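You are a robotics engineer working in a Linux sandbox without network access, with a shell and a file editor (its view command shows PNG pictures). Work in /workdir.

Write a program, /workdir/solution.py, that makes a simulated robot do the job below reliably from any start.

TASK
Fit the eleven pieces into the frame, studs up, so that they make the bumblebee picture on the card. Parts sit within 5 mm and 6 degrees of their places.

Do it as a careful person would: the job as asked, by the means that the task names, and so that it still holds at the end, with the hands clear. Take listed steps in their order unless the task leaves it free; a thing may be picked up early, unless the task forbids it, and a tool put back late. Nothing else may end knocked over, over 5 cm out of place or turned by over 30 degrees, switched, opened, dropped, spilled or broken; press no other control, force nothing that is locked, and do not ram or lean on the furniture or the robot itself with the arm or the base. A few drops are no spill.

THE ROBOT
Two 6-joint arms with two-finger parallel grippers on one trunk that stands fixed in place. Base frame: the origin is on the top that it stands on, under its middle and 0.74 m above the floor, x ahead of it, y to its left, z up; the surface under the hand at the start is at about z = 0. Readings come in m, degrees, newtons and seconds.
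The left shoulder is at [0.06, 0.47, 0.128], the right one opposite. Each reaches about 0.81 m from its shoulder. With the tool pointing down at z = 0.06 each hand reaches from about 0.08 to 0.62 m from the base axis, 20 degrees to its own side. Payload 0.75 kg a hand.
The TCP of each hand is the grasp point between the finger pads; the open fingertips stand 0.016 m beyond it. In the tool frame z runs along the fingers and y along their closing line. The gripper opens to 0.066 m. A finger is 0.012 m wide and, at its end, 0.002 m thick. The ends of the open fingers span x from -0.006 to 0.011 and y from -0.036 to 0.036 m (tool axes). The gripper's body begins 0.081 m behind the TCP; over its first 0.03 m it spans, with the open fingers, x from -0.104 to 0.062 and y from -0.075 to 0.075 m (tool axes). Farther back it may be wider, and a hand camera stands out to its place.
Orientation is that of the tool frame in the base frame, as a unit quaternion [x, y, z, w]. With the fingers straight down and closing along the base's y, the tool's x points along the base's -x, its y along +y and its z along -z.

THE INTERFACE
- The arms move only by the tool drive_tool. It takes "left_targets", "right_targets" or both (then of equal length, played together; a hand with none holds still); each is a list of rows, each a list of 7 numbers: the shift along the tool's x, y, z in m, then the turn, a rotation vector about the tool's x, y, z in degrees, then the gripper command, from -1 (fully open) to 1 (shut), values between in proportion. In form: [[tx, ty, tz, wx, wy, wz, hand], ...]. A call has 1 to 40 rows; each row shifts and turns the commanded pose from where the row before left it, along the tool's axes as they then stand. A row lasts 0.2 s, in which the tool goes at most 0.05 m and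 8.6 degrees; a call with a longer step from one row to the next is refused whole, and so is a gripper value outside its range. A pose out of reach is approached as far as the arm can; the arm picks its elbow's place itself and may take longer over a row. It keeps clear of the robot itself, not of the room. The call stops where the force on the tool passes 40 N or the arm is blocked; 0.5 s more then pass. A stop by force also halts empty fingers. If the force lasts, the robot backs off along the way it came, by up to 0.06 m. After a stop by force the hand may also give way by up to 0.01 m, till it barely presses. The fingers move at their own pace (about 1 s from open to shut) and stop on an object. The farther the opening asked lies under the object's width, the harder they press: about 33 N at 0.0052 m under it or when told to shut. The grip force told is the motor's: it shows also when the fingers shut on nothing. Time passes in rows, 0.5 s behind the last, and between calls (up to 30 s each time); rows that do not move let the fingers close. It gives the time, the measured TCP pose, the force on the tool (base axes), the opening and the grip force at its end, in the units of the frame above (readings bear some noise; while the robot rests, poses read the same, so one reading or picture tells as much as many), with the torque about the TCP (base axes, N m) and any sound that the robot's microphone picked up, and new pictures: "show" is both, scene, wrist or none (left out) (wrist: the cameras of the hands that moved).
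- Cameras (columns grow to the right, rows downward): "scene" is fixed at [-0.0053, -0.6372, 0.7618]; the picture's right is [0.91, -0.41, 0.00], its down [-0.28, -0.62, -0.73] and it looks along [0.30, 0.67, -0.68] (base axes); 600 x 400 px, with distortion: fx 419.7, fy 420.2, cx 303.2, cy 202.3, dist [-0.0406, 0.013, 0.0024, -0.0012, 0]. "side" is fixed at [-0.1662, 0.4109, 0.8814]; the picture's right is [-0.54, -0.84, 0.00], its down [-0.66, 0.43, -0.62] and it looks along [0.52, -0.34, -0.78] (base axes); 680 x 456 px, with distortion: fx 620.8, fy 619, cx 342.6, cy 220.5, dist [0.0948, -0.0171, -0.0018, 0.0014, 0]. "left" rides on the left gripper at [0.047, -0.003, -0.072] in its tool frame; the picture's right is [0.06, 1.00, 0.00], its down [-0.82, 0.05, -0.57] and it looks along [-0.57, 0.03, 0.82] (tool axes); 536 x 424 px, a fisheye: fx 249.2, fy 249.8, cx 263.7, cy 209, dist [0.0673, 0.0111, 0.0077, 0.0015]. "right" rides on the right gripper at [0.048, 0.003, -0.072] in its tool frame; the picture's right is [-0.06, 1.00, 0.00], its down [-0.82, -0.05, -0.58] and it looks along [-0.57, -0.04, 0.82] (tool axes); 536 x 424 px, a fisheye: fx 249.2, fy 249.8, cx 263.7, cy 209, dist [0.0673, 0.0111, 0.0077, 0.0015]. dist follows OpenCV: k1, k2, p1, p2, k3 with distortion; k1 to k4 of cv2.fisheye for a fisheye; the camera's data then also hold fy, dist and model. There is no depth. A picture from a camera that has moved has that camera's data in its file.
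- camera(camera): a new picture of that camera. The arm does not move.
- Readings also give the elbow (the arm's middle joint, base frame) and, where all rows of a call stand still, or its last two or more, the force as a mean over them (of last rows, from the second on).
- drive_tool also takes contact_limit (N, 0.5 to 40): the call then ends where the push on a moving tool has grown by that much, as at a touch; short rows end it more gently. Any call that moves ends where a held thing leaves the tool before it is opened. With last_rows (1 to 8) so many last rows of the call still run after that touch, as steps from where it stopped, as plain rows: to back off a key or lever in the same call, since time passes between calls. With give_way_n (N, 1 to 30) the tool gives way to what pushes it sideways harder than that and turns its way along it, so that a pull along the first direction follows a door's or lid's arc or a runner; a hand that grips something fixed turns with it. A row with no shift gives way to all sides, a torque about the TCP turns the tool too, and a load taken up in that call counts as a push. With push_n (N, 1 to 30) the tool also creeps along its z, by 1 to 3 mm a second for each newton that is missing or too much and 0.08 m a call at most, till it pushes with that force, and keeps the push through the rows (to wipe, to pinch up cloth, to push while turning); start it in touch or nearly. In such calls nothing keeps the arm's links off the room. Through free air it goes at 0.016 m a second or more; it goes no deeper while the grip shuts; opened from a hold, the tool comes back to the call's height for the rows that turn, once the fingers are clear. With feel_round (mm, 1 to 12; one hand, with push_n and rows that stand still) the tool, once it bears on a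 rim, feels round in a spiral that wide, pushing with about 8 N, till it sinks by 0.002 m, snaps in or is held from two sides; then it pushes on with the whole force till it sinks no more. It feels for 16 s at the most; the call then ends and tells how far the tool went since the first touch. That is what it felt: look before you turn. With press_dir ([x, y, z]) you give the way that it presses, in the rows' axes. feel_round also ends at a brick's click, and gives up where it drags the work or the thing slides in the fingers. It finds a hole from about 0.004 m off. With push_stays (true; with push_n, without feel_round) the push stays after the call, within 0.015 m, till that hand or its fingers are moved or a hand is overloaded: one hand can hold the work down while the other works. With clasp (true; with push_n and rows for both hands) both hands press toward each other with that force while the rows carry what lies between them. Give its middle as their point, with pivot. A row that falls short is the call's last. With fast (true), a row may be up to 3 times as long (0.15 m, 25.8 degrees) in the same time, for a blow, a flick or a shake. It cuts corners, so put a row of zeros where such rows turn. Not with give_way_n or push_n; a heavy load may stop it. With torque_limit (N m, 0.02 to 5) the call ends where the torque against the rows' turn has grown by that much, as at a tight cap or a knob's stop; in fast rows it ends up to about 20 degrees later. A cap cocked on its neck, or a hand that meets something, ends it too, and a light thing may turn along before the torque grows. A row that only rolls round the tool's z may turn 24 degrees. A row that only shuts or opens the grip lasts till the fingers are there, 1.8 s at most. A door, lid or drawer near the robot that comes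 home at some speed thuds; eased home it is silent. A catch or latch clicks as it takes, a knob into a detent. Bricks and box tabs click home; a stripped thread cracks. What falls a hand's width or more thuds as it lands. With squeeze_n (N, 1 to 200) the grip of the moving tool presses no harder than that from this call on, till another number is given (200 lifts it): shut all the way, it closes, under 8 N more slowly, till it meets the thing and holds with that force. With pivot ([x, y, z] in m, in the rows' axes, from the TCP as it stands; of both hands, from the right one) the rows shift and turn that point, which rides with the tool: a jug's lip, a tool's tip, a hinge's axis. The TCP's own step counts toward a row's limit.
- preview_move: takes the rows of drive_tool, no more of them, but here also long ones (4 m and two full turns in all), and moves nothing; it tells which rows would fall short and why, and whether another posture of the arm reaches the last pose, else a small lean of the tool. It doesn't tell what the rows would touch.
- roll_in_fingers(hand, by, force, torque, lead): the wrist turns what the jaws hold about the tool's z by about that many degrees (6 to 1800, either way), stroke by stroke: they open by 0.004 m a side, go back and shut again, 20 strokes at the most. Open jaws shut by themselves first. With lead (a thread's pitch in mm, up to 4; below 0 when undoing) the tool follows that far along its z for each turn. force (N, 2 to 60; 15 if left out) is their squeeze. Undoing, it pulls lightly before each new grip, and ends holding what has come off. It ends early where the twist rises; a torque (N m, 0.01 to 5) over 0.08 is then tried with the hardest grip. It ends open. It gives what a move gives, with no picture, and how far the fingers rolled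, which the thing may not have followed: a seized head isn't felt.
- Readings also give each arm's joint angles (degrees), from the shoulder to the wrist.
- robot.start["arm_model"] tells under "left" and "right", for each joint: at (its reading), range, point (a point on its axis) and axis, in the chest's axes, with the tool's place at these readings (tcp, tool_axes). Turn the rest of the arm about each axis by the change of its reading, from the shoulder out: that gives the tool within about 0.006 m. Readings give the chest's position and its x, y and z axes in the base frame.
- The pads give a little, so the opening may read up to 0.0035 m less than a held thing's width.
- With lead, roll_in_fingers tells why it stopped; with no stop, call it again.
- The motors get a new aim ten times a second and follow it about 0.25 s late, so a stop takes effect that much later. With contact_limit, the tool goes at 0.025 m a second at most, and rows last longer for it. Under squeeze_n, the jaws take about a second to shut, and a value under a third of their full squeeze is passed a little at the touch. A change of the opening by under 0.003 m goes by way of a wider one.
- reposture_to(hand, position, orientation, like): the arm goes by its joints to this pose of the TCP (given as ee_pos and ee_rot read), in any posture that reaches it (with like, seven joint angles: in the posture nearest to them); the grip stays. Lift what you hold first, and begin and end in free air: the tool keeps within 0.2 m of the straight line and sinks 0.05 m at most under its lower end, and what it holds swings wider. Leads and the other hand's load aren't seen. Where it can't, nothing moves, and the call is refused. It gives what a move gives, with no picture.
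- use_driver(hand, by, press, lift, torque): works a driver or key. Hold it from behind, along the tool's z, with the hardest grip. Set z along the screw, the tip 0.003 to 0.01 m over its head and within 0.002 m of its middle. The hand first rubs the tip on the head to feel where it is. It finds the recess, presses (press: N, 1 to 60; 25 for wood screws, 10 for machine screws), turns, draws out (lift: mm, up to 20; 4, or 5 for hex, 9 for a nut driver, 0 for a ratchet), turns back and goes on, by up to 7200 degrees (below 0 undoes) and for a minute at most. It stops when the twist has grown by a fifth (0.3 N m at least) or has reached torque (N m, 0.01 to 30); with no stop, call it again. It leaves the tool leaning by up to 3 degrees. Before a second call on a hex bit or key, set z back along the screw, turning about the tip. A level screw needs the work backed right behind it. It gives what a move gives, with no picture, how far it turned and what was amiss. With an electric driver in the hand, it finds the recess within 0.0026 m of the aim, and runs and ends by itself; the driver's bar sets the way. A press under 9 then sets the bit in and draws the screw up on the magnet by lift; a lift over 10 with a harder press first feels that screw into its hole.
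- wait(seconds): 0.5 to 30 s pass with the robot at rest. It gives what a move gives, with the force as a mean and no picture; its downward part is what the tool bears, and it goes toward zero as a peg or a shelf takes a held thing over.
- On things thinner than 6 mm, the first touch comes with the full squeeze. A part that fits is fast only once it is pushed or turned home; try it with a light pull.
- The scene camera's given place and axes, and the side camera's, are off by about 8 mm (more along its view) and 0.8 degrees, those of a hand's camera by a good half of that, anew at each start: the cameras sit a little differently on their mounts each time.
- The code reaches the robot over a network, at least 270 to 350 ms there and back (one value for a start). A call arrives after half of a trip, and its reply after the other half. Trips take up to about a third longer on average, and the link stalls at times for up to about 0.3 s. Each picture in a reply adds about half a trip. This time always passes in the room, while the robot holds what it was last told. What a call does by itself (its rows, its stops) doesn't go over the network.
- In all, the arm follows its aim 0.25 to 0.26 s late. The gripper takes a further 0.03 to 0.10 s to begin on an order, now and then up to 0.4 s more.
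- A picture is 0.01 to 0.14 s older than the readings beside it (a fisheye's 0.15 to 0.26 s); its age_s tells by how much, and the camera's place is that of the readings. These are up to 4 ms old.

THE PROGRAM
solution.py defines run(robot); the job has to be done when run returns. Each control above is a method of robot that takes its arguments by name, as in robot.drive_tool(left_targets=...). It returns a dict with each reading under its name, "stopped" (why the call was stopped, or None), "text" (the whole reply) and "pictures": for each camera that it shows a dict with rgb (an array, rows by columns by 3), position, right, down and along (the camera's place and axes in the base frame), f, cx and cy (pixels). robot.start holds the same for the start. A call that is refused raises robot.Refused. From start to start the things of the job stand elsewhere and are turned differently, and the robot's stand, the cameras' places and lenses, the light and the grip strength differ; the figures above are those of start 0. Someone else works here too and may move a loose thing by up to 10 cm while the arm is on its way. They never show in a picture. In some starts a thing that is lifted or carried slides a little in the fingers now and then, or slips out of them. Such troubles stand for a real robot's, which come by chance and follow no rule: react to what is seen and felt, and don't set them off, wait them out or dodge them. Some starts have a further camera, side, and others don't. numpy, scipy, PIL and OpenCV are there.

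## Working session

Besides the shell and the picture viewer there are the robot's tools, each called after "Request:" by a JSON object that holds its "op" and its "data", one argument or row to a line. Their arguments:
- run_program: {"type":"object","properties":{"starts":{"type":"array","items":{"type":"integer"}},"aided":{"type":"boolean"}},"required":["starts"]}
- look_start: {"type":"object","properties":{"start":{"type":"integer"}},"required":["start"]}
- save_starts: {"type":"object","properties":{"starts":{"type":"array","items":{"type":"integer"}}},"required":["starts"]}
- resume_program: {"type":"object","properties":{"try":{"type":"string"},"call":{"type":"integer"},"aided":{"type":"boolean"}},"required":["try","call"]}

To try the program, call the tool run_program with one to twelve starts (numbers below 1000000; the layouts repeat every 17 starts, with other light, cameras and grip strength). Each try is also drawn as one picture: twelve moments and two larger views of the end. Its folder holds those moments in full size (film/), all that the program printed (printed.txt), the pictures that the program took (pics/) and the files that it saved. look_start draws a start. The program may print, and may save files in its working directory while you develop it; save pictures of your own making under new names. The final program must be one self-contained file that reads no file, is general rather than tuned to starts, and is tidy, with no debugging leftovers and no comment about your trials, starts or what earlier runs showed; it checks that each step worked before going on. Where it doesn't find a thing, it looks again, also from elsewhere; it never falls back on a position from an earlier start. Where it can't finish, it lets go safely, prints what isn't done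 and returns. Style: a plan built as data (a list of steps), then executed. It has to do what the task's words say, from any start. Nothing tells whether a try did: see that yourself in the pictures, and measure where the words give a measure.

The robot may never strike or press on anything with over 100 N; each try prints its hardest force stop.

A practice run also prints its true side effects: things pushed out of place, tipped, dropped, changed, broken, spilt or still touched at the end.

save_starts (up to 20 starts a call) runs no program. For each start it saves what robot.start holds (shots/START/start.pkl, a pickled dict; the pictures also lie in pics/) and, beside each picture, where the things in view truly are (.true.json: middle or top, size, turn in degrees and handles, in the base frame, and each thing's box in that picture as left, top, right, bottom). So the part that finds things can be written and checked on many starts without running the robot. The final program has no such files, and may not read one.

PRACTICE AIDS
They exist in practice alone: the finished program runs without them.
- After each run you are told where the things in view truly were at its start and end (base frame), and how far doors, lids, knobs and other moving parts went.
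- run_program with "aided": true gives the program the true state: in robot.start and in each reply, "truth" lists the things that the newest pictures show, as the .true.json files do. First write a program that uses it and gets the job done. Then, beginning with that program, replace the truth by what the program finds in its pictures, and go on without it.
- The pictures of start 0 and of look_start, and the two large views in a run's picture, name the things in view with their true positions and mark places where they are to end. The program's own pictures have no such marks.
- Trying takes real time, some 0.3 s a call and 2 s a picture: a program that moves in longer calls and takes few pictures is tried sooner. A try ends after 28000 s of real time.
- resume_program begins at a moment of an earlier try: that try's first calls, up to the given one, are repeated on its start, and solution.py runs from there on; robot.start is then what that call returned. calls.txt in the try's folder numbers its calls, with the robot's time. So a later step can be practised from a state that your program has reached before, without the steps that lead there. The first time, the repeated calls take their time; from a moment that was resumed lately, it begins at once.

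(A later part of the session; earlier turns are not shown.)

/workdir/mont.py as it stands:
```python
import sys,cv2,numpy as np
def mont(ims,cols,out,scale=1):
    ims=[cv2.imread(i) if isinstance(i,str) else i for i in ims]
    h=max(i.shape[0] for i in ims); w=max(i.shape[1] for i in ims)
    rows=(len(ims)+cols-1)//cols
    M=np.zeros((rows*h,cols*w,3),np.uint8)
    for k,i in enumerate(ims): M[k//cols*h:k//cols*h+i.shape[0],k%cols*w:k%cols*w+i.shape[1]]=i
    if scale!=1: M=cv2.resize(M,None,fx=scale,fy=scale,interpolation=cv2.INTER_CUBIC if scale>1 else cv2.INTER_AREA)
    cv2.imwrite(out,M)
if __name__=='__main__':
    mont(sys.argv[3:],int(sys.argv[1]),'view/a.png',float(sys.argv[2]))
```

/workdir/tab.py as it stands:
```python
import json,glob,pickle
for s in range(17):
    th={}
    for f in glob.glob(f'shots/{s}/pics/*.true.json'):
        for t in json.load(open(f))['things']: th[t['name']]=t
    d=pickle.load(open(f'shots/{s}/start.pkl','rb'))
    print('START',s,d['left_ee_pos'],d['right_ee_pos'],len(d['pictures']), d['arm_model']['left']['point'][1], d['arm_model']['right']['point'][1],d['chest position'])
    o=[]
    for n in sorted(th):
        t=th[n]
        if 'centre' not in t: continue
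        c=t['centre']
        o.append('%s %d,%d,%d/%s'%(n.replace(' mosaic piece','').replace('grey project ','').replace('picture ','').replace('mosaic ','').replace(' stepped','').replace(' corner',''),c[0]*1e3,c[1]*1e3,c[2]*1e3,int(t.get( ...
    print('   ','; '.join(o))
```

```bash
cd /workdir; cat src/30_vision.py dev.py kin0.py
```

```text
# ---------------------------------------------------------------- pictures

# Colour classes in (log brightness, log red/green, log blue/green): mean and covariance.
COLOUR_CLASSES = [
    ([0.25, 0.04, -0.10], [[0.16, 0, 0], [0, 0.005, 0], [0, 0, 0.02]]),
    ([-0.15, -0.62, 0.30], [[0.12, 0, 0], [0, 0.03, 0], [0, 0, 0.015]]),
    ([-0.40, -0.62, -0.50], [[0.12, 0, 0], [0, 0.03, 0], [0, 0, 0.03]]),
    ([-0.40, 1.10, -0.05], [[0.12, 0, 0], [0, 0.06, 0], [0, 0, 0.03]]),
    ([0.05, 0.22, -1.20], [[0.12, 0, 0], [0, 0.012, 0], [0, 0, 0.12]]),
    ([-1.10, 0.00, 0.00], [[0.07, 0, 0], [0, 0.01, 0], [0, 0, 0.012]]),
    ([-0.35, 0.30, -0.30], [[0.09, 0, 0], [0, 0.008, 0], [0, 0, 0.012]]),
]
CLASS_OF = np.array([0, 1, 2, 3, 4, 0, 5, 6, 4, 0])


def colour_features(rgb):
    logs = np.log(rgb + 12.0)
    return np.stack([logs.mean(-1), logs[..., 0] - logs[..., 1], logs[..., 2] - logs[..., 1]], -1)


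def lookup(image, pixels):
    """Interpolated image values at an array of (column, row) places."""
    places = pixels.reshape(-1, pixels.shape[-2], 2).astype(np.float32)
    layers = image.reshape(*image.shape[:2], -1)
    parts = [cv2.remap(layers[..., k:k + 4], places, None, cv2.INTER_LINEAR, borderMode=cv2.BORDER_REPLICATE)
             for k in range(0, layers.shape[2], 4)]
    return np.concatenate([p.reshape(*pixels.shape[:-1], -1) for p in parts], -1)


class Picture:
    def __init__(self, data):
        self.data = data
        self.rgb = data["rgb"].astype(np.float32)
        axes = np.array([data["right"], data["down"], data["along"]]).T
        self.given = pose(np.array(data["position"]) * 1000, Rotation.from_matrix(axes).as_rotvec())
        self.clear = np.zeros(self.rgb.shape[:2], np.uint8)
        self.clear[3:-3, 3:-3] = 1
        if data["model"] == "fisheye":
            rows, columns = np.indices(self.clear.shape)
            self.clear[np.hypot(columns - data["cx"], rows - data["cy"]) > 1.1 * data["f"]] = 0
        self.classes = None

    def classify(self):
        """Gives each pixel in plain view its share of every colour class."""
        features = colour_features(cv2.GaussianBlur(self.rgb, (0, 0), 0.7))
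        features[..., 0] -= 4.75
        scores = []
        for mean, covariance in COLOUR_CLASSES:
            white = (features - np.float32(mean)) @ np.linalg.cholesky(np.linalg.inv(covariance)).astype("f4")
            scores.append((1 + (white * white).sum(-1) / 8) ** -5.5 / np.sqrt(np.linalg.det(covariance)))
        scores = np.stack(scores, -1).astype(np.float32)
        self.classes = scores / scores.sum(-1, keepdims=True) * self.clear[..., None]

    def project(self, points):
        k = self.data["dist"]
        if self.data["model"] == "fisheye":
            radius = np.hypot(points[..., 0], points[..., 1]) + 1e-9
            angle = np.minimum(np.arctan2(radius, points[..., 2]), 1.5)
            s = angle * angle
            scale = angle * (1 + s * (k[0] + s * (k[1] + s * (k[2] + s * k[3])))) / radius
            x, y = points[..., 0] * scale, points[..., 1] * scale
        else:
            a, b = np.moveaxis(points[..., :2] / np.maximum(points[..., 2:], 1), -1, 0)
            s = np.minimum(a * a + b * b, 2)
            scale = 1 + s * (k[0] + s * (k[1] + s * k[4]))
            x = a * scale + 2 * k[2] * a * b + k[3] * (s + 2 * a * a)
            y = b * scale + 2 * k[3] * a * b + k[2] * (s + 2 * b * b)
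        return np.stack([self.data["f"] * x + self.data["cx"], self.data["fy"] * y + self.data["cy"]], -1)

    def sees(self, pixels):
        limit = np.array(self.clear.shape[::-1]) - 1
        index = np.clip(np.rint(pixels), 0, limit).astype(int)
        return self.clear[index[..., 1], index[..., 0]] > 0

    def edge_geometry(self, points, tangents):
        """Pixels of edge points, the edges' normals, and how a point's shift moves it along the normal."""
        pixels = self.project(points)
        slopes = np.stack([self.project(points + 0.01 * axis) - pixels for axis in np.eye(3)], -1) / 0.01
        run = np.einsum("nij,nj->ni", slopes, tangents)
        normals = np.c_[-run[:, 1], run[:, 0]] / (norm(run)[:, None] + 1e-9)
        gradients = np.einsum("ni,nij->nj", normals, slopes)
        return pixels, normals, gradients, norm(run) / (norm(gradients) + 1e-9)

    def step_offsets(self, pixels, normals):
        """Where the colour steps along each normal, in pixels, and how sure that is. Shade counts little."""
        steps = np.linspace(-3.5, 3.5, 15)
        line = pixels[:, None] + normals[:, None] * steps[:, None]
        aside = np.c_[normals[:, 1], -normals[:, 0]][:, None]
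        colours = sum(lookup(self.rgb, line + aside * k) for k in (-1, 0, 1)) / 3
        before, after = colours[:, :3].mean(1), colours[:, -3:].mean(1)
        middle, jump = (before + after) / 2, after - before
        shade = 0.12 * middle
        axis = jump - shade * ((shade * jump).sum(1) / (25 + (shade * shade).sum(1)))[:, None]
        contrast = np.maximum((axis * jump).sum(1), 1e-6)
        share = np.einsum("nsc,nc->ns", colours - middle[:, None], axis) / contrast[:, None]
        rising = (share[:, :-1] < 0) & (share[:, 1:] >= 0)
        k, rows = rising.argmax(1), np.arange(len(pixels))
        rise = np.maximum(share[rows, k + 1] - share[rows, k], 1e-6)
        offsets = steps[k] - 0.5 * share[rows, k] / rise
        sure = (rising.sum(1) == 1) & (np.abs(offsets) < 2.2) & (contrast > 150) & (rise > 0.08)
        return offsets, np.where(sure, 1 / np.sqrt(0.3 ** 2 + 100 / contrast), 0)

    def class_offsets(self, pixels, normals, first, second, reach):
        """Where one colour class gives way to the other along each normal, within reach."""
        steps = np.arange(-reach - 4, reach + 5)
        shares = lookup(self.classes, pixels[:, None] + normals[:, None] * steps[:, None])
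        rows = np.arange(len(pixels))
        a, b = (np.cumsum(shares[rows, :, c], 1) for c in (first, second))
        score = np.minimum(a[:, 3:-5] - a[:, :-8], b[:, 8:] - b[:, 5:-3]) / 3
        score += 0.1 * ((a - b)[:, 3:-5] + (a - b)[:, 4:-4] - (a - b)[:, :-8] - (a - b)[:, 8:]) / 7
        best = (score - 0.3 * np.abs(steps[4:-4]) / reach).argmax(1)
        sure = (score[rows, best] > 0.4) & (first != second)
        return steps[4:-4][best].astype(float), np.where(sure, 1 / (1 + 0.1 * reach), 0)


# ---------------------------------------------------------------- fitting models to a picture

def spread(shift, height, tilt_deg, yaw_deg):
    """The information matrix of a pose that is known to about these errors."""
    return np.diag(np.array([shift, shift, height, tilt_deg * DEG, tilt_deg * DEG, yaw_deg * DEG]) ** -2.0)


class Body:
    """A shape (or a camera) with a pose in its parent's axes, and what is known of that pose."""

    def __init__(self, shape, place, information=None, parent=None):
        self.shape, self.place, self.information, self.parent = shape, place, information, parent

    def chain(self):
        return [self] + (self.parent.chain() if self.parent else [])

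    def world(self):
        return self.parent.world() @ self.place if self.parent else self.place


def cast(bodies, places, rays):
    """Depth, body number and material that rays from the camera meet first."""
    depth, owner, material = np.full(len(rays), np.inf), np.full(len(rays), -1), np.full(len(rays), GROUND)
    for number, (body, place) in enumerate(zip(bodies, places)):
        middle = apply(place, body.shape.middle)
        near = np.flatnonzero(middle @ middle - (rays @ middle) ** 2 < body.shape.radius ** 2)
        if len(near):
            reach, paint = body.shape.cast(inverse(place)[:3, 3], rays[near] @ place[:3, :3])
            first = reach < depth[near]
            depth[near[first]], owner[near[first]], material[near[first]] = reach[first], number, paint[first]
    return depth, owner, material


def find_edges(picture, camera, bodies, reach):
    """Pairs each cleanly visible edge sample with its place in the picture."""
    view = inverse(camera.world())
    places = [view @ body.world() for body in bodies]
    local = np.vstack([body.shape.edges for body in bodies])
    owner = np.concatenate([np.full(len(body.shape.edges), k) for k, body in enumerate(bodies)])
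    points = np.vstack([apply(p, b.shape.edges[:, :3]) for p, b in zip(places, bodies)])
    tangents = np.vstack([b.shape.edges[:, 3:] @ p[:3, :3].T for p, b in zip(places, bodies)])
    pixels, normals, gradients, broadside = picture.edge_geometry(points, tangents)
    keep = np.flatnonzero(picture.sees(pixels + 4 * normals) & picture.sees(pixels - 4 * normals) & (broadside > 0.3))
    sideways = gradients[keep] / norm(gradients[keep])[:, None] ** 2
    rays = points[keep, None] + sideways[:, None] * np.array([-3, -1.5, -0.3, 0.3, 1.5, 3])[:, None]
    depth, seen, material = (a.reshape(-1, 6) for a in cast(bodies, places, (rays / norm(rays)[..., None]).reshape(-1, 3)))
    own = ((seen[:, 2:4] == owner[keep, None]) & (np.abs(depth[:, 2:4] - norm(points[keep])[:, None]) < 2)).any(1)
    clean = own & (material[:, :3] == material[:, 2:3]).all(1) & (material[:, 3:] == material[:, 3:4]).all(1)
    clean &= material[:, 2] != material[:, 3]
    keep, material = keep[clean], material[clean]
    if not len(keep):
        return None
    if reach:
        offsets, weights = picture.class_offsets(pixels[keep], normals[keep], CLASS_OF[material[:, 2]],
                                                 CLASS_OF[material[:, 3]], reach)
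    else:
        offsets, weights = picture.step_offsets(pixels[keep], normals[keep])
    return {"owner": owner[keep], "local": local[keep, :3], "normals": normals[keep], "weights": weights,
            "pixels": pixels[keep] + normals[keep] * offsets[:, None], "gradients": gradients[keep],
            "material": material[:, 2:4]}


def fit(picture, camera, bodies, reaches=(6, 3, 0, 0)):
    """Moves the camera and the bodies, as far as their information lets them, onto the picture's edges.
    Gives for each body how many of its edge samples should show and how many of them were met."""
    free = list({id(b): b for leaf in [camera] + bodies for b in leaf.chain() if b.information is not None}.values())
    priors = [body.place for body in free]
    counts = np.zeros((len(bodies), 2), int)
    for reach in reaches:
        edges = find_edges(picture, camera, bodies, reach)
        if edges is None:
            break
        signs = np.array([[(f in b.chain()) - (f in camera.chain()) for f in free] for b in bodies])[edges["owner"]]
        for softness in (3, 1.5, 1):
            eye = camera.world()
            places = np.array([body.world() for body in bodies])[edges["owner"]]
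            points = np.einsum("nij,nj->ni", places[:, :3, :3], edges["local"]) + places[:, :3, 3]
            misses = ((edges["pixels"] - picture.project(apply(inverse(eye), points))) * edges["normals"]).sum(1)
            gradients = edges["gradients"] @ eye[:3, :3].T
            columns = []
            for k, body in enumerate(free):
                place = body.world()
                lever = np.cross(points - place[:3, 3], gradients)
                columns.append(np.c_[gradients @ place[:3, :3], lever @ place[:3, :3]] * signs[:, k:k + 1])
            slopes = np.hstack(columns)
            scale = softness * (0.5 + 0.25 * reach)
            weights = 0.3 * edges["weights"] ** 2 / (1 + (misses / scale) ** 2) ** 2
            normal, pull = slopes.T @ (slopes * weights[:, None]), slopes.T @ (weights * misses)
            for k, (body, prior) in enumerate(zip(free, priors)):
                part = slice(6 * k, 6 * k + 6)
                normal[part, part] += body.information
                pull[part] += body.information @ between(body.place, prior)
            for body, step in zip(free, np.linalg.solve(normal, pull).reshape(-1, 6)):
                body.place = body.place @ pose(step[:3], step[3:])
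        met = (edges["weights"] > 0) & (np.abs(misses) < 1.0)
        counts = np.stack([np.bincount(edges["owner"], w, len(bodies)) for w in (np.ones(len(met)), met)], 1)
        covariance = np.linalg.inv(normal)
        for k, body in enumerate(free):
            body.covariance = covariance[6 * k:6 * k + 6, 6 * k:6 * k + 6]
        picture.last = dict(edges, misses=misses, slopes=slopes, w=weights, normal=normal)
    return counts


import glob as _g, pickle, sys, time
for _f in sorted(_g.glob('/workdir/src/*.py')): exec(compile(open(_f).read(),_f,'exec'))
from mont import mont
np.set_printoptions(precision=2,suppress=True,linewidth=200)
def overlay(pic,camera,bodies,scale=1.5,crop=None):
    I=cv2.resize(pic.data['rgb'][...,::-1],None,fx=scale,fy=scale,interpolation=cv2.INTER_CUBIC).copy()
    e=find_edges(pic,camera,bodies,0)
    if e is not None:
        P=np.array([apply(inverse(camera.world())@bodies[o].world(),l) for o,l in zip(e['owner'],e['local'])]); u=pic.project(P)
        d=np.abs(((e['pixels']-u)*e['normals']).sum(1))
        for p,w,dd in zip(u,e['weights'],d): cv2.circle(I,tuple(np.rint(((p+.5)*scale-.5)*8).astype(int)),8,(0,255,0) if w>0 and dd<1 else (255,0,255),-1,cv2.LINE_AA,3)
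    if crop: I=I[int(crop[1]*scale):int(crop[3]*scale),int(crop[0]*scale):int(crop[2]*scale)]
    return I
LET={v:k for k,v in NAMES.items()}
def truth_bodies(truth,info=None):
    out={}
    for t in truth:
        n=t['name'].replace(' mosaic piece','')
        if n in LET or n=='mosaic frame':
            k=LET.get(n,'F'); c=np.array(t['centre'])*1e3
            out[k]=Body(FrameShape() if k=='F' else PieceShape(k),flat(c[0],c[1],t['foot_top_z'][0]*1e3,t['yaw']*DEG),info)
    return out
import numpy as np
from scipy.spatial.transform import Rotation as Rot
L1=np.hypot(.05955,.3); OFF=np.arctan2(.05955,.3); L2=.3; L3=.1997
def Rz(a): c,s=np.cos(a),np.sin(a); return np.array([[c,-s,0],[s,c,0],[0,0,1]])
def Ry(a): c,s=np.cos(a),np.sin(a); return np.array([[c,0,s],[0,1,0],[-s,0,c]])
def Rx(a): c,s=np.cos(a),np.sin(a); return np.array([[1,0,0],[0,c,-s],[0,s,c]])
def fk(q,sh):
    R=Rz(q[0])@Ry(q[1]); e=sh+R@Ry(OFF)@[0,0,L1]; R=R@Ry(q[2]); w=e+R@[0,0,L2]
    R=R@Rz(q[3])@Ry(q[4])@Rz(q[5]); return w+R[:,2]*L3,R,e
def ik(p,R,sh):
    w=p-R[:,2]*L3-sh; q0=np.arctan2(w[1],w[0]); r=np.hypot(w[0],w[1]); d=np.linalg.norm(w)
    c=(d*d-L1*L1-L2*L2)/(2*L1*L2)
    if c>1: return None
    b=np.arccos(c); a=np.arctan2(r,w[2])-np.arctan2(L2*np.sin(b),L1+L2*c)
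    q1=a-OFF; q2=b+OFF
    W=(Rz(q0)@Ry(q1+q2)).T@R
    return np.array([q0,q1,q2,np.arctan2(W[1,2],W[0,2]),np.arccos(W[2,2]),np.arctan2(W[2,1],-W[2,0])])
def qread(r,side):
    j=np.radians(r[side+'_joint angles'])[[0,1,3,4,5,6]]
    return j*([-1,1,1,-1,1,-1] if side=='left' else 1)
SH={'left':np.array([.06,.47,.128]),'right':np.array([.06,-.47,.128])}
def jac(q,sh):
    p,R,_=fk(q,sh); J=np.zeros((6,6))
    for i in range(6):
        d=np.zeros(6); d[i]=1e-6; p2,R2,_=fk(q+d,sh)
        J[:3,i]=(p2-p)/1e-6; J[3:,i]=Rot.from_matrix(R2@R.T).as_rotvec()/1e-6
    return J
def qfine(o,s):
    q=qread(o,s); p,R,_=fk(q,SH[s]); J=jac(q,SH[s])
    r=np.r_[o[s+'_ee_pos']-p,(Rot.from_quat(o[s+'_ee_rot'])*Rot.from_matrix(R).inv()).as_rotvec()]
    w=np.r_[[1/.0001]*3,[1/np.radians(.05)]*3]
    A=np.vstack([J*w[:,None],np.eye(6)/np.radians(.04)])
    return q+np.linalg.lstsq(A,np.r_[r*w,np.zeros(6)],rcond=None)[0]
```

```bash
cd /workdir; cat fing1.py; cat t3.py | head -80; cat t4.py | head -80; cat solution.py; cat mont.py; python3 tab.py | head -60
```

```text
import pickle,numpy as np,cv2
from cam0 import *
from scipy.spatial.transform import Rotation as Rot
from scipy.optimize import least_squares
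from scipy.ndimage import map_coordinates
from mont import mont
np.set_printoptions(precision=2,suppress=True,linewidth=200)
data=pickle.load(open('fingdata.pkl','rb'))
NOM={'left':data[6][3],'right':data[0][3]}
for s in NOM: print(s,NOM[s][0].T,NOM[s][1])
keys=sorted({d[0] for d in data}); cam={k:np.zeros(6) for k in keys}
# O, A2, A, B, I  (mm)
G=np.array([[14,14,-15],[11,1.5,15],[11,0,15],[1,0,15],[-5,3,-15.]])
def pts(G,w,c,side,pic):
    R,t=NOM[side]; R=R@Rot.from_rotvec(c[3:]*np.pi/180).as_matrix(); t=t+R@c[:3]*1e-3
    out=[];nn=[]
    for sg in (-1,1):
        for i,n in enumerate((14,1,4,16)):
            f=((np.arange(n)+.5)/n)[:,None]
            if i==0: f=.03+f*.95
            if i==2: f=.1+f*.8
            P=G[i]*(1-f)+G[i+1]*f; Q=P+(G[i+1]-G[i])*.01
            u,v=[proj_cam(pic,((X*1e-3+[0,w/2,0])*[1,sg,1]-t)@R) for X in (P,Q)]
            d=v-u; d/=np.linalg.norm(d,axis=1)[:,None]
            out.append(u); nn.append(np.c_[-d[:,1],d[:,0]]*sg)
    return np.vstack(out),np.vstack(nn)
def search(pic,u,n,Rg):
    g=pic['rgb'].astype('f4').max(2); s=np.arange(-Rg-4,Rg+4.01,.25)
    X=u[:,None]+n[:,None]*s[:,None]; p=map_coordinates(g,[X[...,1],X[...,0]],order=1)
    a,b=p[:,:-24],p[:,24:]; sc=(b-a)*(a<95)*(a<.6*b); sc=sc*(1-.3*np.abs(s[12:-12])/Rg)
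    k=sc.argmax(1)+12; off=[];ok=[]
    for i,kk in enumerate(k):
        seg=p[i,kk-12:kk+13]; t=(seg-seg[0])/(seg[-1]-seg[0]+1e-6); j=np.argmax(t>.5)
        off.append(s[kk-12]+.25*(j-1+(.5-t[j-1])/(t[j]-t[j-1]+1e-9))); ok.append(sc[i].max()>45)
    return u+n*np.array(off)[:,None],np.array(ok)
for it,Rg in enumerate((25,20,12,8,5,3,2,2)):
    obs=[]
    for key,pic,w,_ in data:
        u,n=pts(G,w,cam[key],key[1],pic); m,ok=search(pic,u,n,min(Rg,w*1000 if it>0 else 8)); obs.append((m,n,ok&(it>0 or w>.06)))
    def unpack(x):
        g=G.copy(); g[:]=x[:15].reshape(5,3); return g,{k:x[15+6*i:21+6*i] for i,k in enumerate(keys)}
    def res(x):
        g,c=unpack(x); r=[]
        for (key,pic,w,_),(m,n,ok) in zip(data,obs):
            u,_=pts(g,w,c[key],key[1],pic); r.append(((u-m)*n).sum(1)*ok/.5)
        r+=[c[k]/[3,3,6,.4,.4,.4]*.5 for k in keys]
        r.append(np.array([g[0,2]+15,g[4,2]+15,g[1,2]-g[2,2],g[1,0]-g[2,0],g[2,2]-g[3,2]])*[10,10,10,10,1]); r.append((g-G).ravel()*(1 if it<2 else .1))
        return np.concatenate(r)
    x0=np.r_[G.ravel(),np.concatenate([cam[k] for k in keys])]
    if it==0:
        from scipy.sparse import lil_matrix
        S=lil_matrix((len(res(x0)),len(x0))); S[:,:15]=1
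        for i,d in enumerate(data): j=keys.index(d[0]); S[70*i:70*i+70,15+6*j:21+6*j]=1
        for j in range(len(keys)): S[70*len(data)+6*j:70*len(data)+6*j+6,15+6*j:21+6*j]=1
    r=least_squares(res,x0,loss='cauchy',f_scale=max(1,Rg/3),jac_sparsity=S,max_nfev=15,x_scale='jac')
    G,cam=unpack(r.x); print(it,np.median(np.abs(r.fun[:70*len(data)]))*.5,G.ravel())
C=np.array([cam[k] for k in keys]); print(C.mean(0),C.std(0),np.abs(C).max(0))
print(cam[('0','left')],cam[('0','right')])
ims=[]
for key,pic,w,_ in data[::4][:12]:
    I=cv2.resize(pic['rgb'][110:310,100:440,::-1],None,fx=1.5,fy=1.5); u,n=pts(G,w,cam[key],key[1],pic)
    for p in u: cv2.circle(I,tuple(((p-[100,110]+.5)*1.5).astype(int)),1,(0,0,255),-1)
    ims.append(I)
mont(ims,3,'view/a.png')
from dev import *
import kin0
log=pickle.load(open('runs/004_start0/log.pkl','rb'))
F=Body(FrameShape(),flat(367,4,9,-91*DEG))
err=pose((-8,-7,2),np.array([-.6,-3.5,.3])*DEG); rows=[]
for e in log:
    if 'pic' not in e or e['tag'][:2]!='ra': continue
    pic=Picture(e['pic']); 
    for poly in ([(0,170),(190,140),(195,175),(120,424),(0,424)],[(536,170),(335,145),(330,180),(400,424),(536,424)]): cv2.fillPoly(pic.clear,[np.array(poly)],0)
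    pic.clear[380:]=0; pic.classify()
    g=pic.given.copy(); g[:3,:3]=err[:3,:3]@g[:3,:3]; g[:3,3]+=err[:3,3]
    cam=Body(None,g,spread(15,15,4,4))
    c=fit(pic,cam,[F],(15,10,6,3,0,0,0))
    tip=np.array([0,-27,97.]) 
    d=apply(cam.place,tip)-apply(pic.given,tip)
    q=kin0.qfine(e['out'],'left'); qc=kin0.ik(e['cp'],e['cr'],kin0.SH['left'])
    print(e['tag'],d,twist(cam.place@inverse(pic.given))[3:]/DEG,c[0],wrap(q-qc)/DEG,pic.data['age_s'])
cv2.imwrite('view/a.png',np.hstack([overlay(pic,cam,[F],1.5),cv2.resize([e for e in log if e['tag']=='frame'][2]['pic']['rgb'][80:186,270:404,::-1],None,fx=6,fy=6,interpolation=cv2.INTER_CUBIC)]))
import pickle,numpy as np,glob,sys
from kin0 import *
np.set_printoptions(precision=2,suppress=True,linewidth=200)
log=pickle.load(open(sorted(glob.glob('runs/*/log.pkl'))[-1],'rb')); D=np.pi/180
for j in (0,3,4):
    L=[e for e in log if e['tag']=='step%d'%j]; q=np.array([e['q'][j] for e in L])/D; print(j,q-q[0])
    print('  others',np.ptp([e['q'] for e in L],axis=0)/D)
for s in ('left','right'):
  for t in ('dither8','dither6','dslow','approach'):
    L=[e for e in log if e['tag']==t and e['side']==s]
    if not L: continue
    E=np.array([e['q']-e['qc'] for e in L])/D
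    P=np.array([fk(e['q'],SH[s])[0]-fk(e['qc'],SH[s])[0] for e in L])*1e3
    print(s,t,E.mean(0),E.std(0),P.std(0))
  L=[e for e in log if e['tag'][:4]=='band' and e['side']==s]
  for a,b in zip(L[::2],L[1::2]):
    ea,eb=(a['q']-a['qc'])/D,(b['q']-b['qc'])/D; print(fk(a['q'],SH[s])[0],a['q'][1:3]/D,'mid',(ea+eb)/2,'half',(eb-ea)/2)
import numpy as np, pickle, os, sys, time
sys.path.insert(0,'/workdir')
from kin0 import *
D=np.pi/180
def down(yaw, pitch=0):
    return (Rot.from_euler('z', yaw, degrees=True) * Rot.from_euler('y', 180+pitch, degrees=True)).as_matrix()
log=[]
class Arm:
    def __init__(s, robot, side):
        s.robot, s.side = robot, side; s.sh=SH[side]
        s.qc=qfine(robot.start,side); s.g=-1
        s.cp=np.array(robot.start[side+'_ee_pos']); s.cr=Rot.from_quat(robot.start[side+'_ee_rot']).as_matrix()
    def play(s,qs,tag='',**kw):
        rows=[]
        for q in qs:
            p,R,_=fk(q,s.sh)
            rows.append([*map(float,s.cr.T@(p-s.cp)),*map(float,Rot.from_matrix(s.cr.T@R).as_rotvec(degrees=True)),s.g]); s.cp,s.cr=p,R
        s.qc=qs[-1].copy()
        out=s.robot.drive_tool(**{s.side+'_targets':rows},**kw)
        s.q=qfine(out,s.side); s.q+=np.round((s.qc-s.q)/(2*np.pi))*2*np.pi
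        log.append(dict(side=s.side,qc=s.qc,q=s.q,qs=np.array(qs),tag=tag,out={k:v for k,v in out.items() if k!='truth'}))
        if out['stopped'] or 'reach' in out['text']: print(out['text'])
    def go(s,p,R,tag='go'):
        q=ik(np.array(p),R,s.sh); q[5]+=np.round((s.qc[5]-q[5])/(2*np.pi))*2*np.pi
        n=int(np.abs(q-s.qc).max()/D/3)+2
        s.play([s.qc+(q-s.qc)*(i+1)/n for i in range(n)]+[q],tag); return q

def run(robot):
    try: main(robot)
    finally: pickle.dump(log,open('log.pkl','wb'))
def main(robot):
    rng=np.random.default_rng(0)
    W=np.array([.22,.9,.5,.25,.35,.25])*D
    for side,sg in (('left',1),('right',-1)):
        A=Arm(robot,side)
        q0=A.go([.33,sg*.12,.12],down(0))
        A.play([q0]*5,'still')
        if side=='left':
            for j in (0,3,4):
                for k in list(range(1,13))+list(range(11,-13,-1)):
                    q=q0.copy(); q[j]+=k*.05*D; A.play([q],'step%d'%j)
        for amp in ([2.0,1.7,1.45,1.25,1.05,.9,.75,.6],[1.9,1.7,1.5,1.3,1.1,.9]):
            for k in range(8):
                q=q0+rng.uniform(-.5,.5,6)*D
                A.play([q]+[q+W*a*(-1)**i for i,a in enumerate(amp)]+[q],'dither%d'%len(amp))
        for k in range(8):
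            q=q0+rng.uniform(-.5,.5,6)*D
            A.play([q+W*a*(-1)**(i//2) for i,a in enumerate(np.repeat([1.6,1.3,1.1,.9,.7],2))]+[q],'dslow')
        for k in range(8):
            q=q0+rng.uniform(-.5,.5,6)*D
            A.play([q-W*1.5,q-W*2-.5*D]+[q+W-(3*W+.5*D)*f for f in (.66,.33,.1,0,0)],'approach')
        for p in [(.2,.3),(.3,.35),(.45,.4),(.58,.4),(.4,.03),(.2,.0),(.25,.5)]:
            q=A.go([p[0],sg*p[1],.12],down(0))
            for d in (1,-1):
                A.play([q,q-d*W*2-d*.5*D]+[q+d*W-d*(3*W+.5*D)*f for f in (.66,.33,.1,0,0)],'band%d'%d)
        A.go([.25,sg*.45,.2],down(0))
    pickle.dump(log,open('log.pkl','wb'))
import sys,cv2,numpy as np
def mont(ims,cols,out,scale=1):
    ims=[cv2.imread(i) if isinstance(i,str) else i for i in ims]
    h=max(i.shape[0] for i in ims); w=max(i.shape[1] for i in ims)
    rows=(len(ims)+cols-1)//cols
    M=np.zeros((rows*h,cols*w,3),np.uint8)
    for k,i in enumerate(ims): M[k//cols*h:k//cols*h+i.shape[0],k%cols*w:k%cols*w+i.shape[1]]=i
    if scale!=1: M=cv2.resize(M,None,fx=scale,fy=scale,interpolation=cv2.INTER_CUBIC if scale>1 else cv2.INTER_AREA)
    cv2.imwrite(out,M)
if __name__=='__main__':
    mont(sys.argv[3:],int(sys.argv[1]),'view/a.png',float(sys.argv[2]))
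START 0 [0.3054, 0.2865, 0.3047] [0.2888, -0.0056, 0.2187] 4 [0.06, 0.47, 0.0] [0.06, -0.47, 0.0] [-0.0, 0.0, 0.1282]
    branched 435,193,18/11; chunky 357,-158,18/-91; board 345,5,7/-90; hooked 226,236,18/14; large 445,-320,18/-90; long 298,-328,18/23; frame 365,5,18/-90; notched 326,347,18/66; card 623,24,133/-89; pronged 311,236,18/-25; short 154,-125,9/27; small 429,357,18/-172; square 221,91,18/-86; straight 241,-184,18/115
START 1 [0.3137, 0.4502, 0.3282] [0.3954, -0.4706, 0.2031] 4 [0.06, 0.47, 0.0] [0.06, -0.47, 0.0] [-0.0001, 0.0, 0.1281]
    branched 312,305,18/2; chunky 204,-181,18/49; hooked 404,448,9/86; large 428,-337,18/146; long 225,-304,18/75; frame 317,-2,18/-90; notched 169,347,18/87; pronged 272,184,18/-105; red t-shirt 265,699,24/0; short 297,-174,18/76; small 254,448,9/-179; square 358,182,18/123; straight 369,-208,18/-92
START 2 [0.4276, 0.3203, 0.221] [0.3498, -0.0466, 0.2196] 4 [0.06, 0.47, 0.0] [0.06, -0.47, 0.0] [-0.0002, 0.0001, 0.128]
    branched 487,281,9/96; chunky -1,-223,9/-89; board 295,5,7/-90; hooked 507,389,9/-168; large 325,-289,18/87; long 213,-197,18/107; frame 330,17,18/85; notched 92,289,9/-55; card 580,5,133/-90; pronged 246,198,18/98; short 336,-193,18/-38; small 376,181,18/175; square 75,78,9/-128; straight 426,-264,18/87
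START 3 [0.2871, 0.2068, 0.2786] [0.3459, -0.0701, 0.2187] 4 [0.06, 0.47, 0.0] [0.06, -0.47, 0.0] [0.0002, -0.0002, 0.1279]
    branched 417,443,9/20; chunky 385,-227,18/-169; board 345,5,7/-90; hooked 452,214,18/-89; large 90,-306,9/-98; long 281,-326,18/-74; frame 365,5,18/-90; notched 252,258,18/-47; card 630,5,133/-90; pronged 345,317,18/98; short 535,-301,9/-149; small 374,164,18/-94; square 227,20,18/148; straight 167,-223,9/91
START 4 [0.3529, 0.4744, 0.2783] [0.3958, -0.4699, 0.2034] 4 [0.06, 0.47, 0.0] [0.06, -0.47, 0.0] [0.0001, 0.0001, 0.128]
    branched 295,375,18/-90; chunky 20,-217,9/34; hooked 412,354,18/-152; large 475,-393,9/0; long 305,-285,18/-93; frame 315,55,18/-90; notched 211,403,18/-46; pronged 269,234,18/86; red t-shirt 265,749,24/0; short 332,-164,18/26; small 93,267,9/-19; square 58,187,9/106; straight 217,-121,18/-108
START 5 [0.3156, 0.3415, 0.3139] [0.3509, -0.0417, 0.2195] 4 [0.06, 0.47, 0.0] [0.06, -0.47, 0.0] [-0.0, -0.0001, 0.1279]
    branched 231,296,18/-65; chunky 124,-202,18/53; board 240,-1,7/-91; hooked 327,254,18/62; large 167,-303,18/-68; long 543,-301,9/43; frame 281,-4,18/-1; notched 142,326,18/89; card 530,5,133/-90; pronged 244,189,18/179; short 231,-208,18/0; small 364,155,18/126; square 155,194,18/-126; straight 318,-206,18/-114
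START 6 [0.3272, 0.3815, 0.3003] [0.3955, -0.47, 0.2034] 4 [0.06, 0.47, 0.0] [0.06, -0.47, 0.0] [0.0, 0.0, 0.1279]
    branched 448,235,18/-9; chunky 268,-189,18/-125; hooked 424,349,18/19; large 449,-342,18/164; long 242,-318,18/-90; frame 400,-7,18/-92; notched 227,452,9/-150; pronged 333,217,18/70; red t-shirt 315,699,24/0; short 319,-285,18/127; small 103,186,9/-166; square 243,318,18/-74; straight 91,-182,9/-100
START 7 [0.3812, 0.4085, 0.3008] [0.2893, -0.0003, 0.2187] 4 [0.06, 0.47, 0.0] [0.06, -0.47, 0.0] [-0.0, -0.0, 0.128]
    branched 245,325,18/-90; chunky 149,-179,18/54; board 245,5,7/-90; hooked 479,397,9/119; large 345,-320,18/-90; long 333,-459,9/17; frame 265,5,18/-90; notched 162,332,18/177; card 521,1,133/-89; pronged 245,195,18/-180; red t-shirt 215,699,24/0; short 236,-239,18/-81; small 339,230,18/107; square 129,261,18/-123; straight 217,-332,18/-142
START 8 [0.2804, 0.2161, 0.3055] [0.2881, -0.0194, 0.22] 4 [0.06, 0.47, 0.0] [0.06, -0.47, 0.0] [0.0, 0.0, 0.1279]
    branched 280,342,18/-67; chunky 47,-141,9/40; board 295,5,7/-90; hooked 383,295,18/-114; large 489,-416,9/118; long 100,-328,9/-136; frame 304,10,18/167; notched 73,281,9/5; card 580,5,133/-90; pronged 180,242,18/-80; short 299,-297,18/-94; small 400,190,18/0; square 108,-45,9/-6; straight 243,-156,18/11
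START 9 [0.3882, 0.4089, 0.2585] [0.3955, -0.4695, 0.2035] 4 [0.06, 0.47, 0.0] [0.06, -0.47, 0.0] [-0.0, -0.0003, 0.1281]
    branched 173,66,18/-78; chunky 271,-161,18/91; hooked 317,325,18/15; large 395,-320,18/-90; long 29,-157,9/64; frame 315,5,18/-90; notched 204,296,18/174; pronged 326,188,18/143; red t-shirt 265,699,24/0; short 277,-275,18/-91; small 420,270,18/-167; square 174,208,18/-126; straight 382,-205,18/64
START 10 [0.319, 0.3528, 0.2658] [0.3955, -0.4696, 0.2034] 4 [0.06, 0.47, 0.0] [0.06, -0.47, 0.0] [0.0001, -0.0, 0.1281]
    branched 556,389,9/74; chunky 73,-250,9/149; board 345,55,7/-90; hooked 450,380,18/0; large 655,-242,9/106; long 240,-265,18/-90; frame 307,61,18/-96; notched 363,378,18/133; pronged 345,245,18/180; short 338,-235,18/138; small 461,267,18/-23; square 235,289,18/-85; straight 463,42,18/-63
START 11 [0.3553, 0.3554, 0.3] [0.3513, -0.0368, 0.2193] 4 [0.06, 0.47, 0.0] [0.06, -0.47, 0.0] [-0.0001, 0.0001, 0.128]
    branched 544,334,9/-110; chunky 444,-58,18/158; board 345,5,7/-90; hooked 425,299,18/43; large 388,-286,18/-28; long 251,-245,18/-173; frame 303,-9,18/-93; notched 264,339,18/135; card 630,5,133/-90; pronged 317,218,18/-78; red t-shirt 315,699,24/0; short 118,-170,9/-5; small 414,208,18/-148; square 122,27,9/15; straight 568,-302,9/90
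START 12 [0.3712, 0.4299, 0.3106] [0.3956, -0.4706, 0.2031] 4 [0.06, 0.47, 0.0] [0.06, -0.47, 0.0] [-0.0001, -0.0001, 0.1278]
    branched 329,347,18/89; chunky 114,-158,9/54; hooked 431,314,18/174; large 417,-288,18/-77; long 257,-199,18/101; frame 338,38,18/7; notched 94,323,9/91; pronged 361,217,18/20; red t-shirt 315,699,24/0; short 330,-206,18/-87; small 533,362,9/-78; square 248,208,18/-113; straight 319,-318,18/-45
START 13 [0.2872, 0.3879, 0.265] [0.2892, 0.0031, 0.2198] 4 [0.06, 0.47, 0.0] [0.06, -0.47, 0.0] [0.0001, 0.0001, 0.128]
    branched 360,285,18/-5; chunky 90,-158,9/34; board 345,5,7/-90; hooked 414,180,18/6; large 462,-484,9/94; long 430,-303,18/134; frame 328,-6,18/82; notched 232,300,18/-61; card 624,5,133/-89; pronged 266,187,18/-60; red t-shirt 315,699,24/0; short 312,-336,18/140; small 519,428,9/-80; square 107,220,9/147; straight 249,-205,18/-152
START 14 [0.3012, 0.2899, 0.2833] [0.3952, -0.4702, 0.2033] 4 [0.06, 0.47, 0.0] [0.06, -0.47, 0.0] [0.0, -0.0, 0.1281]
    branched 241,250,18/-171; chunky 126,-186,9/-153; board 345,5,7/-90; hooked 506,461,9/123; large 386,-311,18/-124; long 599,-340,9/-133; frame 404,34,18/-88; notched 240,330,18/90; pronged 351,332,18/-11; short 241,-325,18/8; small 248,82,18/179; square 454,350,18/62; straight 452,-129,18/-151
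START 15 [0.2762, 0.2213, 0.3187] [0.3517, -0.0312, 0.22] 4 [0.06, 0.47, 0.0] [0.06, -0.47, 0.0] [-0.0, 0.0, 0.128]
    branched 306,340,18/-55; chunky 149,58,9/-1; board 345,5,7/-90; hooked 436,263,18/3; large 582,-348,9/160; long 250,-338,18/112; frame 375,21,18/94; notched 244,208,18/4; card 630,5,133/-90; pronged 345,195,18/180; short 354,-227,18/-89; small 525,284,9/-140; square 219,54,18/-179; straight 441,-238,18/164
START 16 [0.3125, 0.2783, 0.2944] [0.2889, -0.0126, 0.2197] 4 [0.06, 0.47, 0.0] [0.06, -0.47, 0.0] [-0.0001, 0.0001, 0.1278]
    branched 323,342,18/5; chunky 344,-308,18/-72; board 345,5,7/-90; hooked 462,276,18/93; large 267,-204,18/85; long 119,-145,9/79; frame 370,-34,18/6; notched 133,318,9/178; card 622,19,133/-90; pronged 83,183,9/-18; short 666,-244,9/0; small 419,194,18/-3; square 223,309,18/-102; straight 422,-210,18/33
```

View /workdir/start0/pics/000_scene.png

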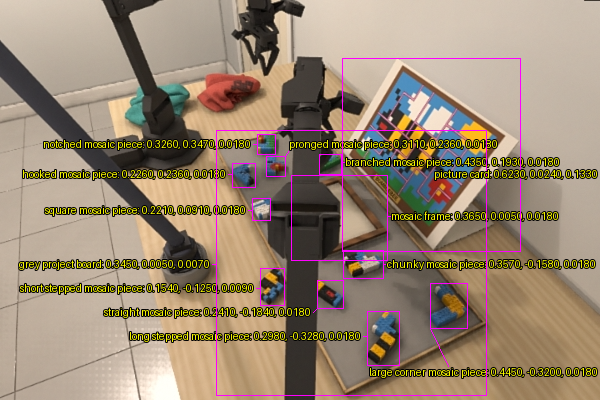

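View /workdir/start0/pics/000_right.png

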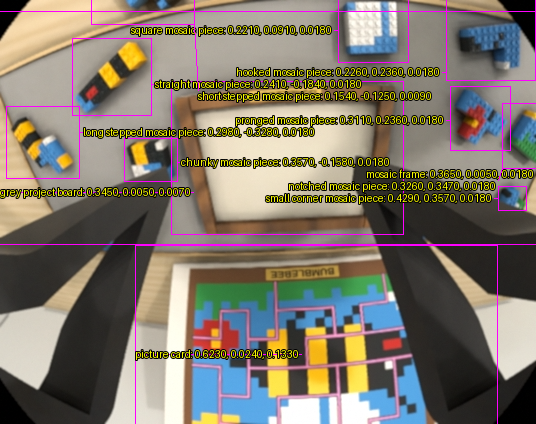

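```bash
cd /workdir; python3 -c "
import pickle,numpy as np
s=pickle.load(open('shots/16/start.pkl','rb'))
print(s.keys())
for k,v in s['arm_model'].items(): print(k,v)
print(s['text'])
"; cat shots/16/pics/000_side.true.json | head -c 1500; cat runs/004_start0/calls.txt | head -20; ls runs/004_start0 runs/004_start0/film; cat runs/006_start6/calls.txt | head -5 | cut -c1-300
```

```text
dict_keys(['stopped', 'text', 'time', 'left_ee_pos', 'left_ee_rot', 'left_contact_force', 'left_moment', 'left_grip_width', 'left_gripper_force', 'left_joint angles', 'left_elbow', 'right_ee_pos', 'right_ee_rot', 'right_contact_force', 'right_moment', 'right_grip_width', 'right_gripper_force', 'right_joint angles', 'right_elbow', 'chest position', 'chest axes', 'pictures', 'arm_model'])
left {'at': [37.23, -6.35, 0.0, 84.53, -0.03, 102.61, 37.07], 'range': [[-175.0, 175.0], [-104.0, 70.0], [0.0, 0.0], [2.0, 178.0], [-175.0, 175.0], [-105.0, 126.0], [-175.0, 175.0]], 'point': [[0.06, 0.47, -0.048], [0.06, 0.47, 0.0], [0.06, 0.47, 0.0], [0.0807, 0.4543, 0.3048], [0.2366, 0.3358, 0.3457], [0.3145, 0.2766, 0.3662], [0.3134, 0.2775, 0.2615]], 'axis': [[0.0, 0.0, -1.0], [0.6051, 0.7962, 0.0], [0.0, 0.0, 0.0], [0.6051, 0.7962, 0.0], [-0.7793, 0.5922, -0.2048], [0.605, 0.7962, 0.0004], [0.0107, -0.0087, 0.9999]], 'slides': [False, False, False, False, False, False, False], 'tcp': [0.3124, 0.2783, 0.1665], 'tool_axes': [[-0.9999, 0.0018, 0.0099], [0.0019, 1.0, 0.0087], [-0.0099, 0.0087, -0.9999]]}
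right {'at': [63.43, 36.93, 0.0, 36.13, 0.03, 107.91, 63.18], 'range': [[-175.0, 175.0], [-104.0, 70.0], [0.0, 0.0], [2.0, 178.0], [-175.0, 175.0], [-105.0, 126.0], [-175.0, 175.0]], 'point': [[0.06, -0.47, -0.048], [0.06, -0.47, 0.0], [0.06, -0.47, 0.0], [0.1619, -0.2662, 0.2041], [0.2475, -0.0951, 0.2624], [0.2903, -0.0096, 0.2915], [0.2895, -0.0111, 0.1868]], 'axis': [[0.0, 0.0, 1.0], [-0.8944, 0.4474, 0.0], [0.0, 0.0, 0.0], [-0.8944, 0.4474, 0.0], [0.4279, 0.8555, 0.2915], [-0.8944, 0.4472, 0.0005], [-0.008, -0.0148, -0.9999]], 'slides': [False, False, False, False, False, False, False], 'tcp': [0.2888, -0.0125, 0.0918], 'tool_axes': [[-1.0, -0.0036, 0.0073], [-0.0037, 0.9999, -0.0148], [-0.0072, -0.0148, -0.9999]]}
time: 0.0
left_ee_pos: [0.3125, 0.2783, 0.2944]
left_ee_rot: [0.001, 1.0, 0.004, -0.005]
left_contact_force: [0.5, -0.8, -0.1]
left_moment: [0.02, 0.04, 0.02]
left_grip_width: 0.066
left_gripper_force: 0.1
left_joint angles: [37.2, -6.3, 0.0, 84.5, 0.0, 102.6, 37.1]
left_elbow: [0.0798, 0.4552, 0.4337]
right_ee_pos: [0.2889, -0.0126, 0.2197]
right_ee_rot: [-0.002, 1.0, -0.007, -0.003]
right_contact_force: [-0.1, -1.0, 0.7]
right_moment: [0.03, -0.02, 0.01]
right_grip_width: 0.066
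right_gripper_force: 0.0
right_joint angles: [63.4, 36.9, 0.0, 36.1, 0.0, 107.9, 63.2]
right_elbow: [0.1603, -0.2646, 0.3306]
chest position: [-0.0001, 0.0001, 0.1278]
chest axes: [[1.0, 0.0, 0.0], [0.0, 1.0, 0.0], [0.0, 0.0, 1.0]]
{"time_s": 0.0, "things": [{"name": "mosaic frame", "centre": [0.37, -0.034, 0.018], "size": [0.225, 0.177, 0.017], "yaw": 6.0, "tilt": 0, "foot_top_z": [0.009, 0.026], "box": [342, 200, 485, 289]}, {"name": "hooked mosaic piece", "centre": [0.462, 0.276, 0.018], "size": [0.047, 0.071, 0.018], "yaw": 93.0, "tilt": 0, "foot_top_z": [0.009, 0.027]}, {"name": "chunky mosaic piece", "centre": [0.344, -0.308, 0.018], "size": [0.047, 0.071, 0.018], "yaw": -72.0, "tilt": 0, "foot_top_z": [0.009, 0.027], "box": [458, 356, 509, 397]}, {"name": "square mosaic piece", "centre": [0.223, 0.309, 0.018], "size": [0.047, 0.047, 0.018], "yaw": -102.0, "tilt": 0, "foot_top_z": [0.009, 0.027], "box": [269, 157, 293, 179]}, {"name": "large corner mosaic piece", "centre": [0.267, -0.204, 0.018], "size": [0.071, 0.071, 0.018], "yaw": 85.0, "tilt": 0, "foot_top_z": [0.009, 0.027], "box": [410, 348, 415, 363]}, {"name": "long stepped mosaic piece", "centre": [0.119, -0.145, 0.009], "size": [0.095, 0.047, 0.018], "yaw": 79.0, "tilt": 0, "foot_top_z": [0.0, 0.018], "box": [304, 324, 343, 375]}, {"name": "pronged mosaic piece", "centre": [0.083, 0.183, 0.009], "size": [0.047, 0.071, 0.018], "yaw": -18.0, "tilt": 0, "foot_top_z": [0.0, 0.018], "box": [230, 214, 254, 246]}, {"name": "straight mosaic piece", "centre": [0.422, -0.21, 0.018], "size": [0.095, 0.023, 0.018], "yaw": 33.0, "tilt": 0, "foot_top_z": [0.009, 0.027], "box": [469, 286, 503, 334]}, {"name": "short stepped mosaic piece", "centre": [0.1 2.5 s reposture_to
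2 4.0 s reposture_to
3 7.7 s drive_tool
4 10.0 s drive_tool
5 10.4 s camera
6 13.0 s drive_tool
7 13.4 s camera
8 16.1 s drive_tool
9 16.5 s camera
10 19.2 s drive_tool
11 19.6 s camera
12 22.2 s drive_tool
13 22.6 s camera
14 25.2 s drive_tool
15 25.6 s camera
16 28.3 s drive_tool
17 28.7 s camera
18 31.4 s drive_tool
19 31.8 s camera
20 35.4 s drive_tool
runs/004_start0:
calls.txt
film
film.png
log.pkl
pics
printed.txt
solution.py

runs/004_start0/film:
00_0s.png
01_19s.png
02_44s.png
03_62s.png
04_84s.png
05_104s.png
06_134s.png
07_157s.png
08_196s.png
09_231s.png
10_287s.png
11_334s.png
1 3.5 s drive_tool
2 5.2 s drive_tool
3 6.2 s drive_tool
4 7.2 s drive_tool
5 8.2 s drive_tool
```

```bash
cd /workdir; python3 - <<'E'
import cv2,pickle
from mont import mont
ims=[]
for k in (16,10,0,5):
    s=pickle.load(open(f'shots/{k}/start.pkl','rb'))
    ims.append(s['pictures']['side']['rgb'][...,::-1].copy())
mont(ims,2,'view/a.png')
log=pickle.load(open('runs/004_start0/log.pkl','rb'))
ims=[e['pic']['rgb'][...,::-1].copy() for e in log if 'pic' in e and e['tag']=='finger']
print(len(ims),[round(e['out'][e['side']+'_grip_width']*1e3,1) for e in log if 'pic' in e and e['tag']=='finger'])
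mont(ims[:6],3,'view/b.png')
E
```

```text
16 [66.1, 56.2, 46.2, 32.9, 23.1, 12.9, 6.2, 0.0, 65.9, 56.0, 46.1, 33.0, 22.9, 12.9, 6.0, 0.0]
```

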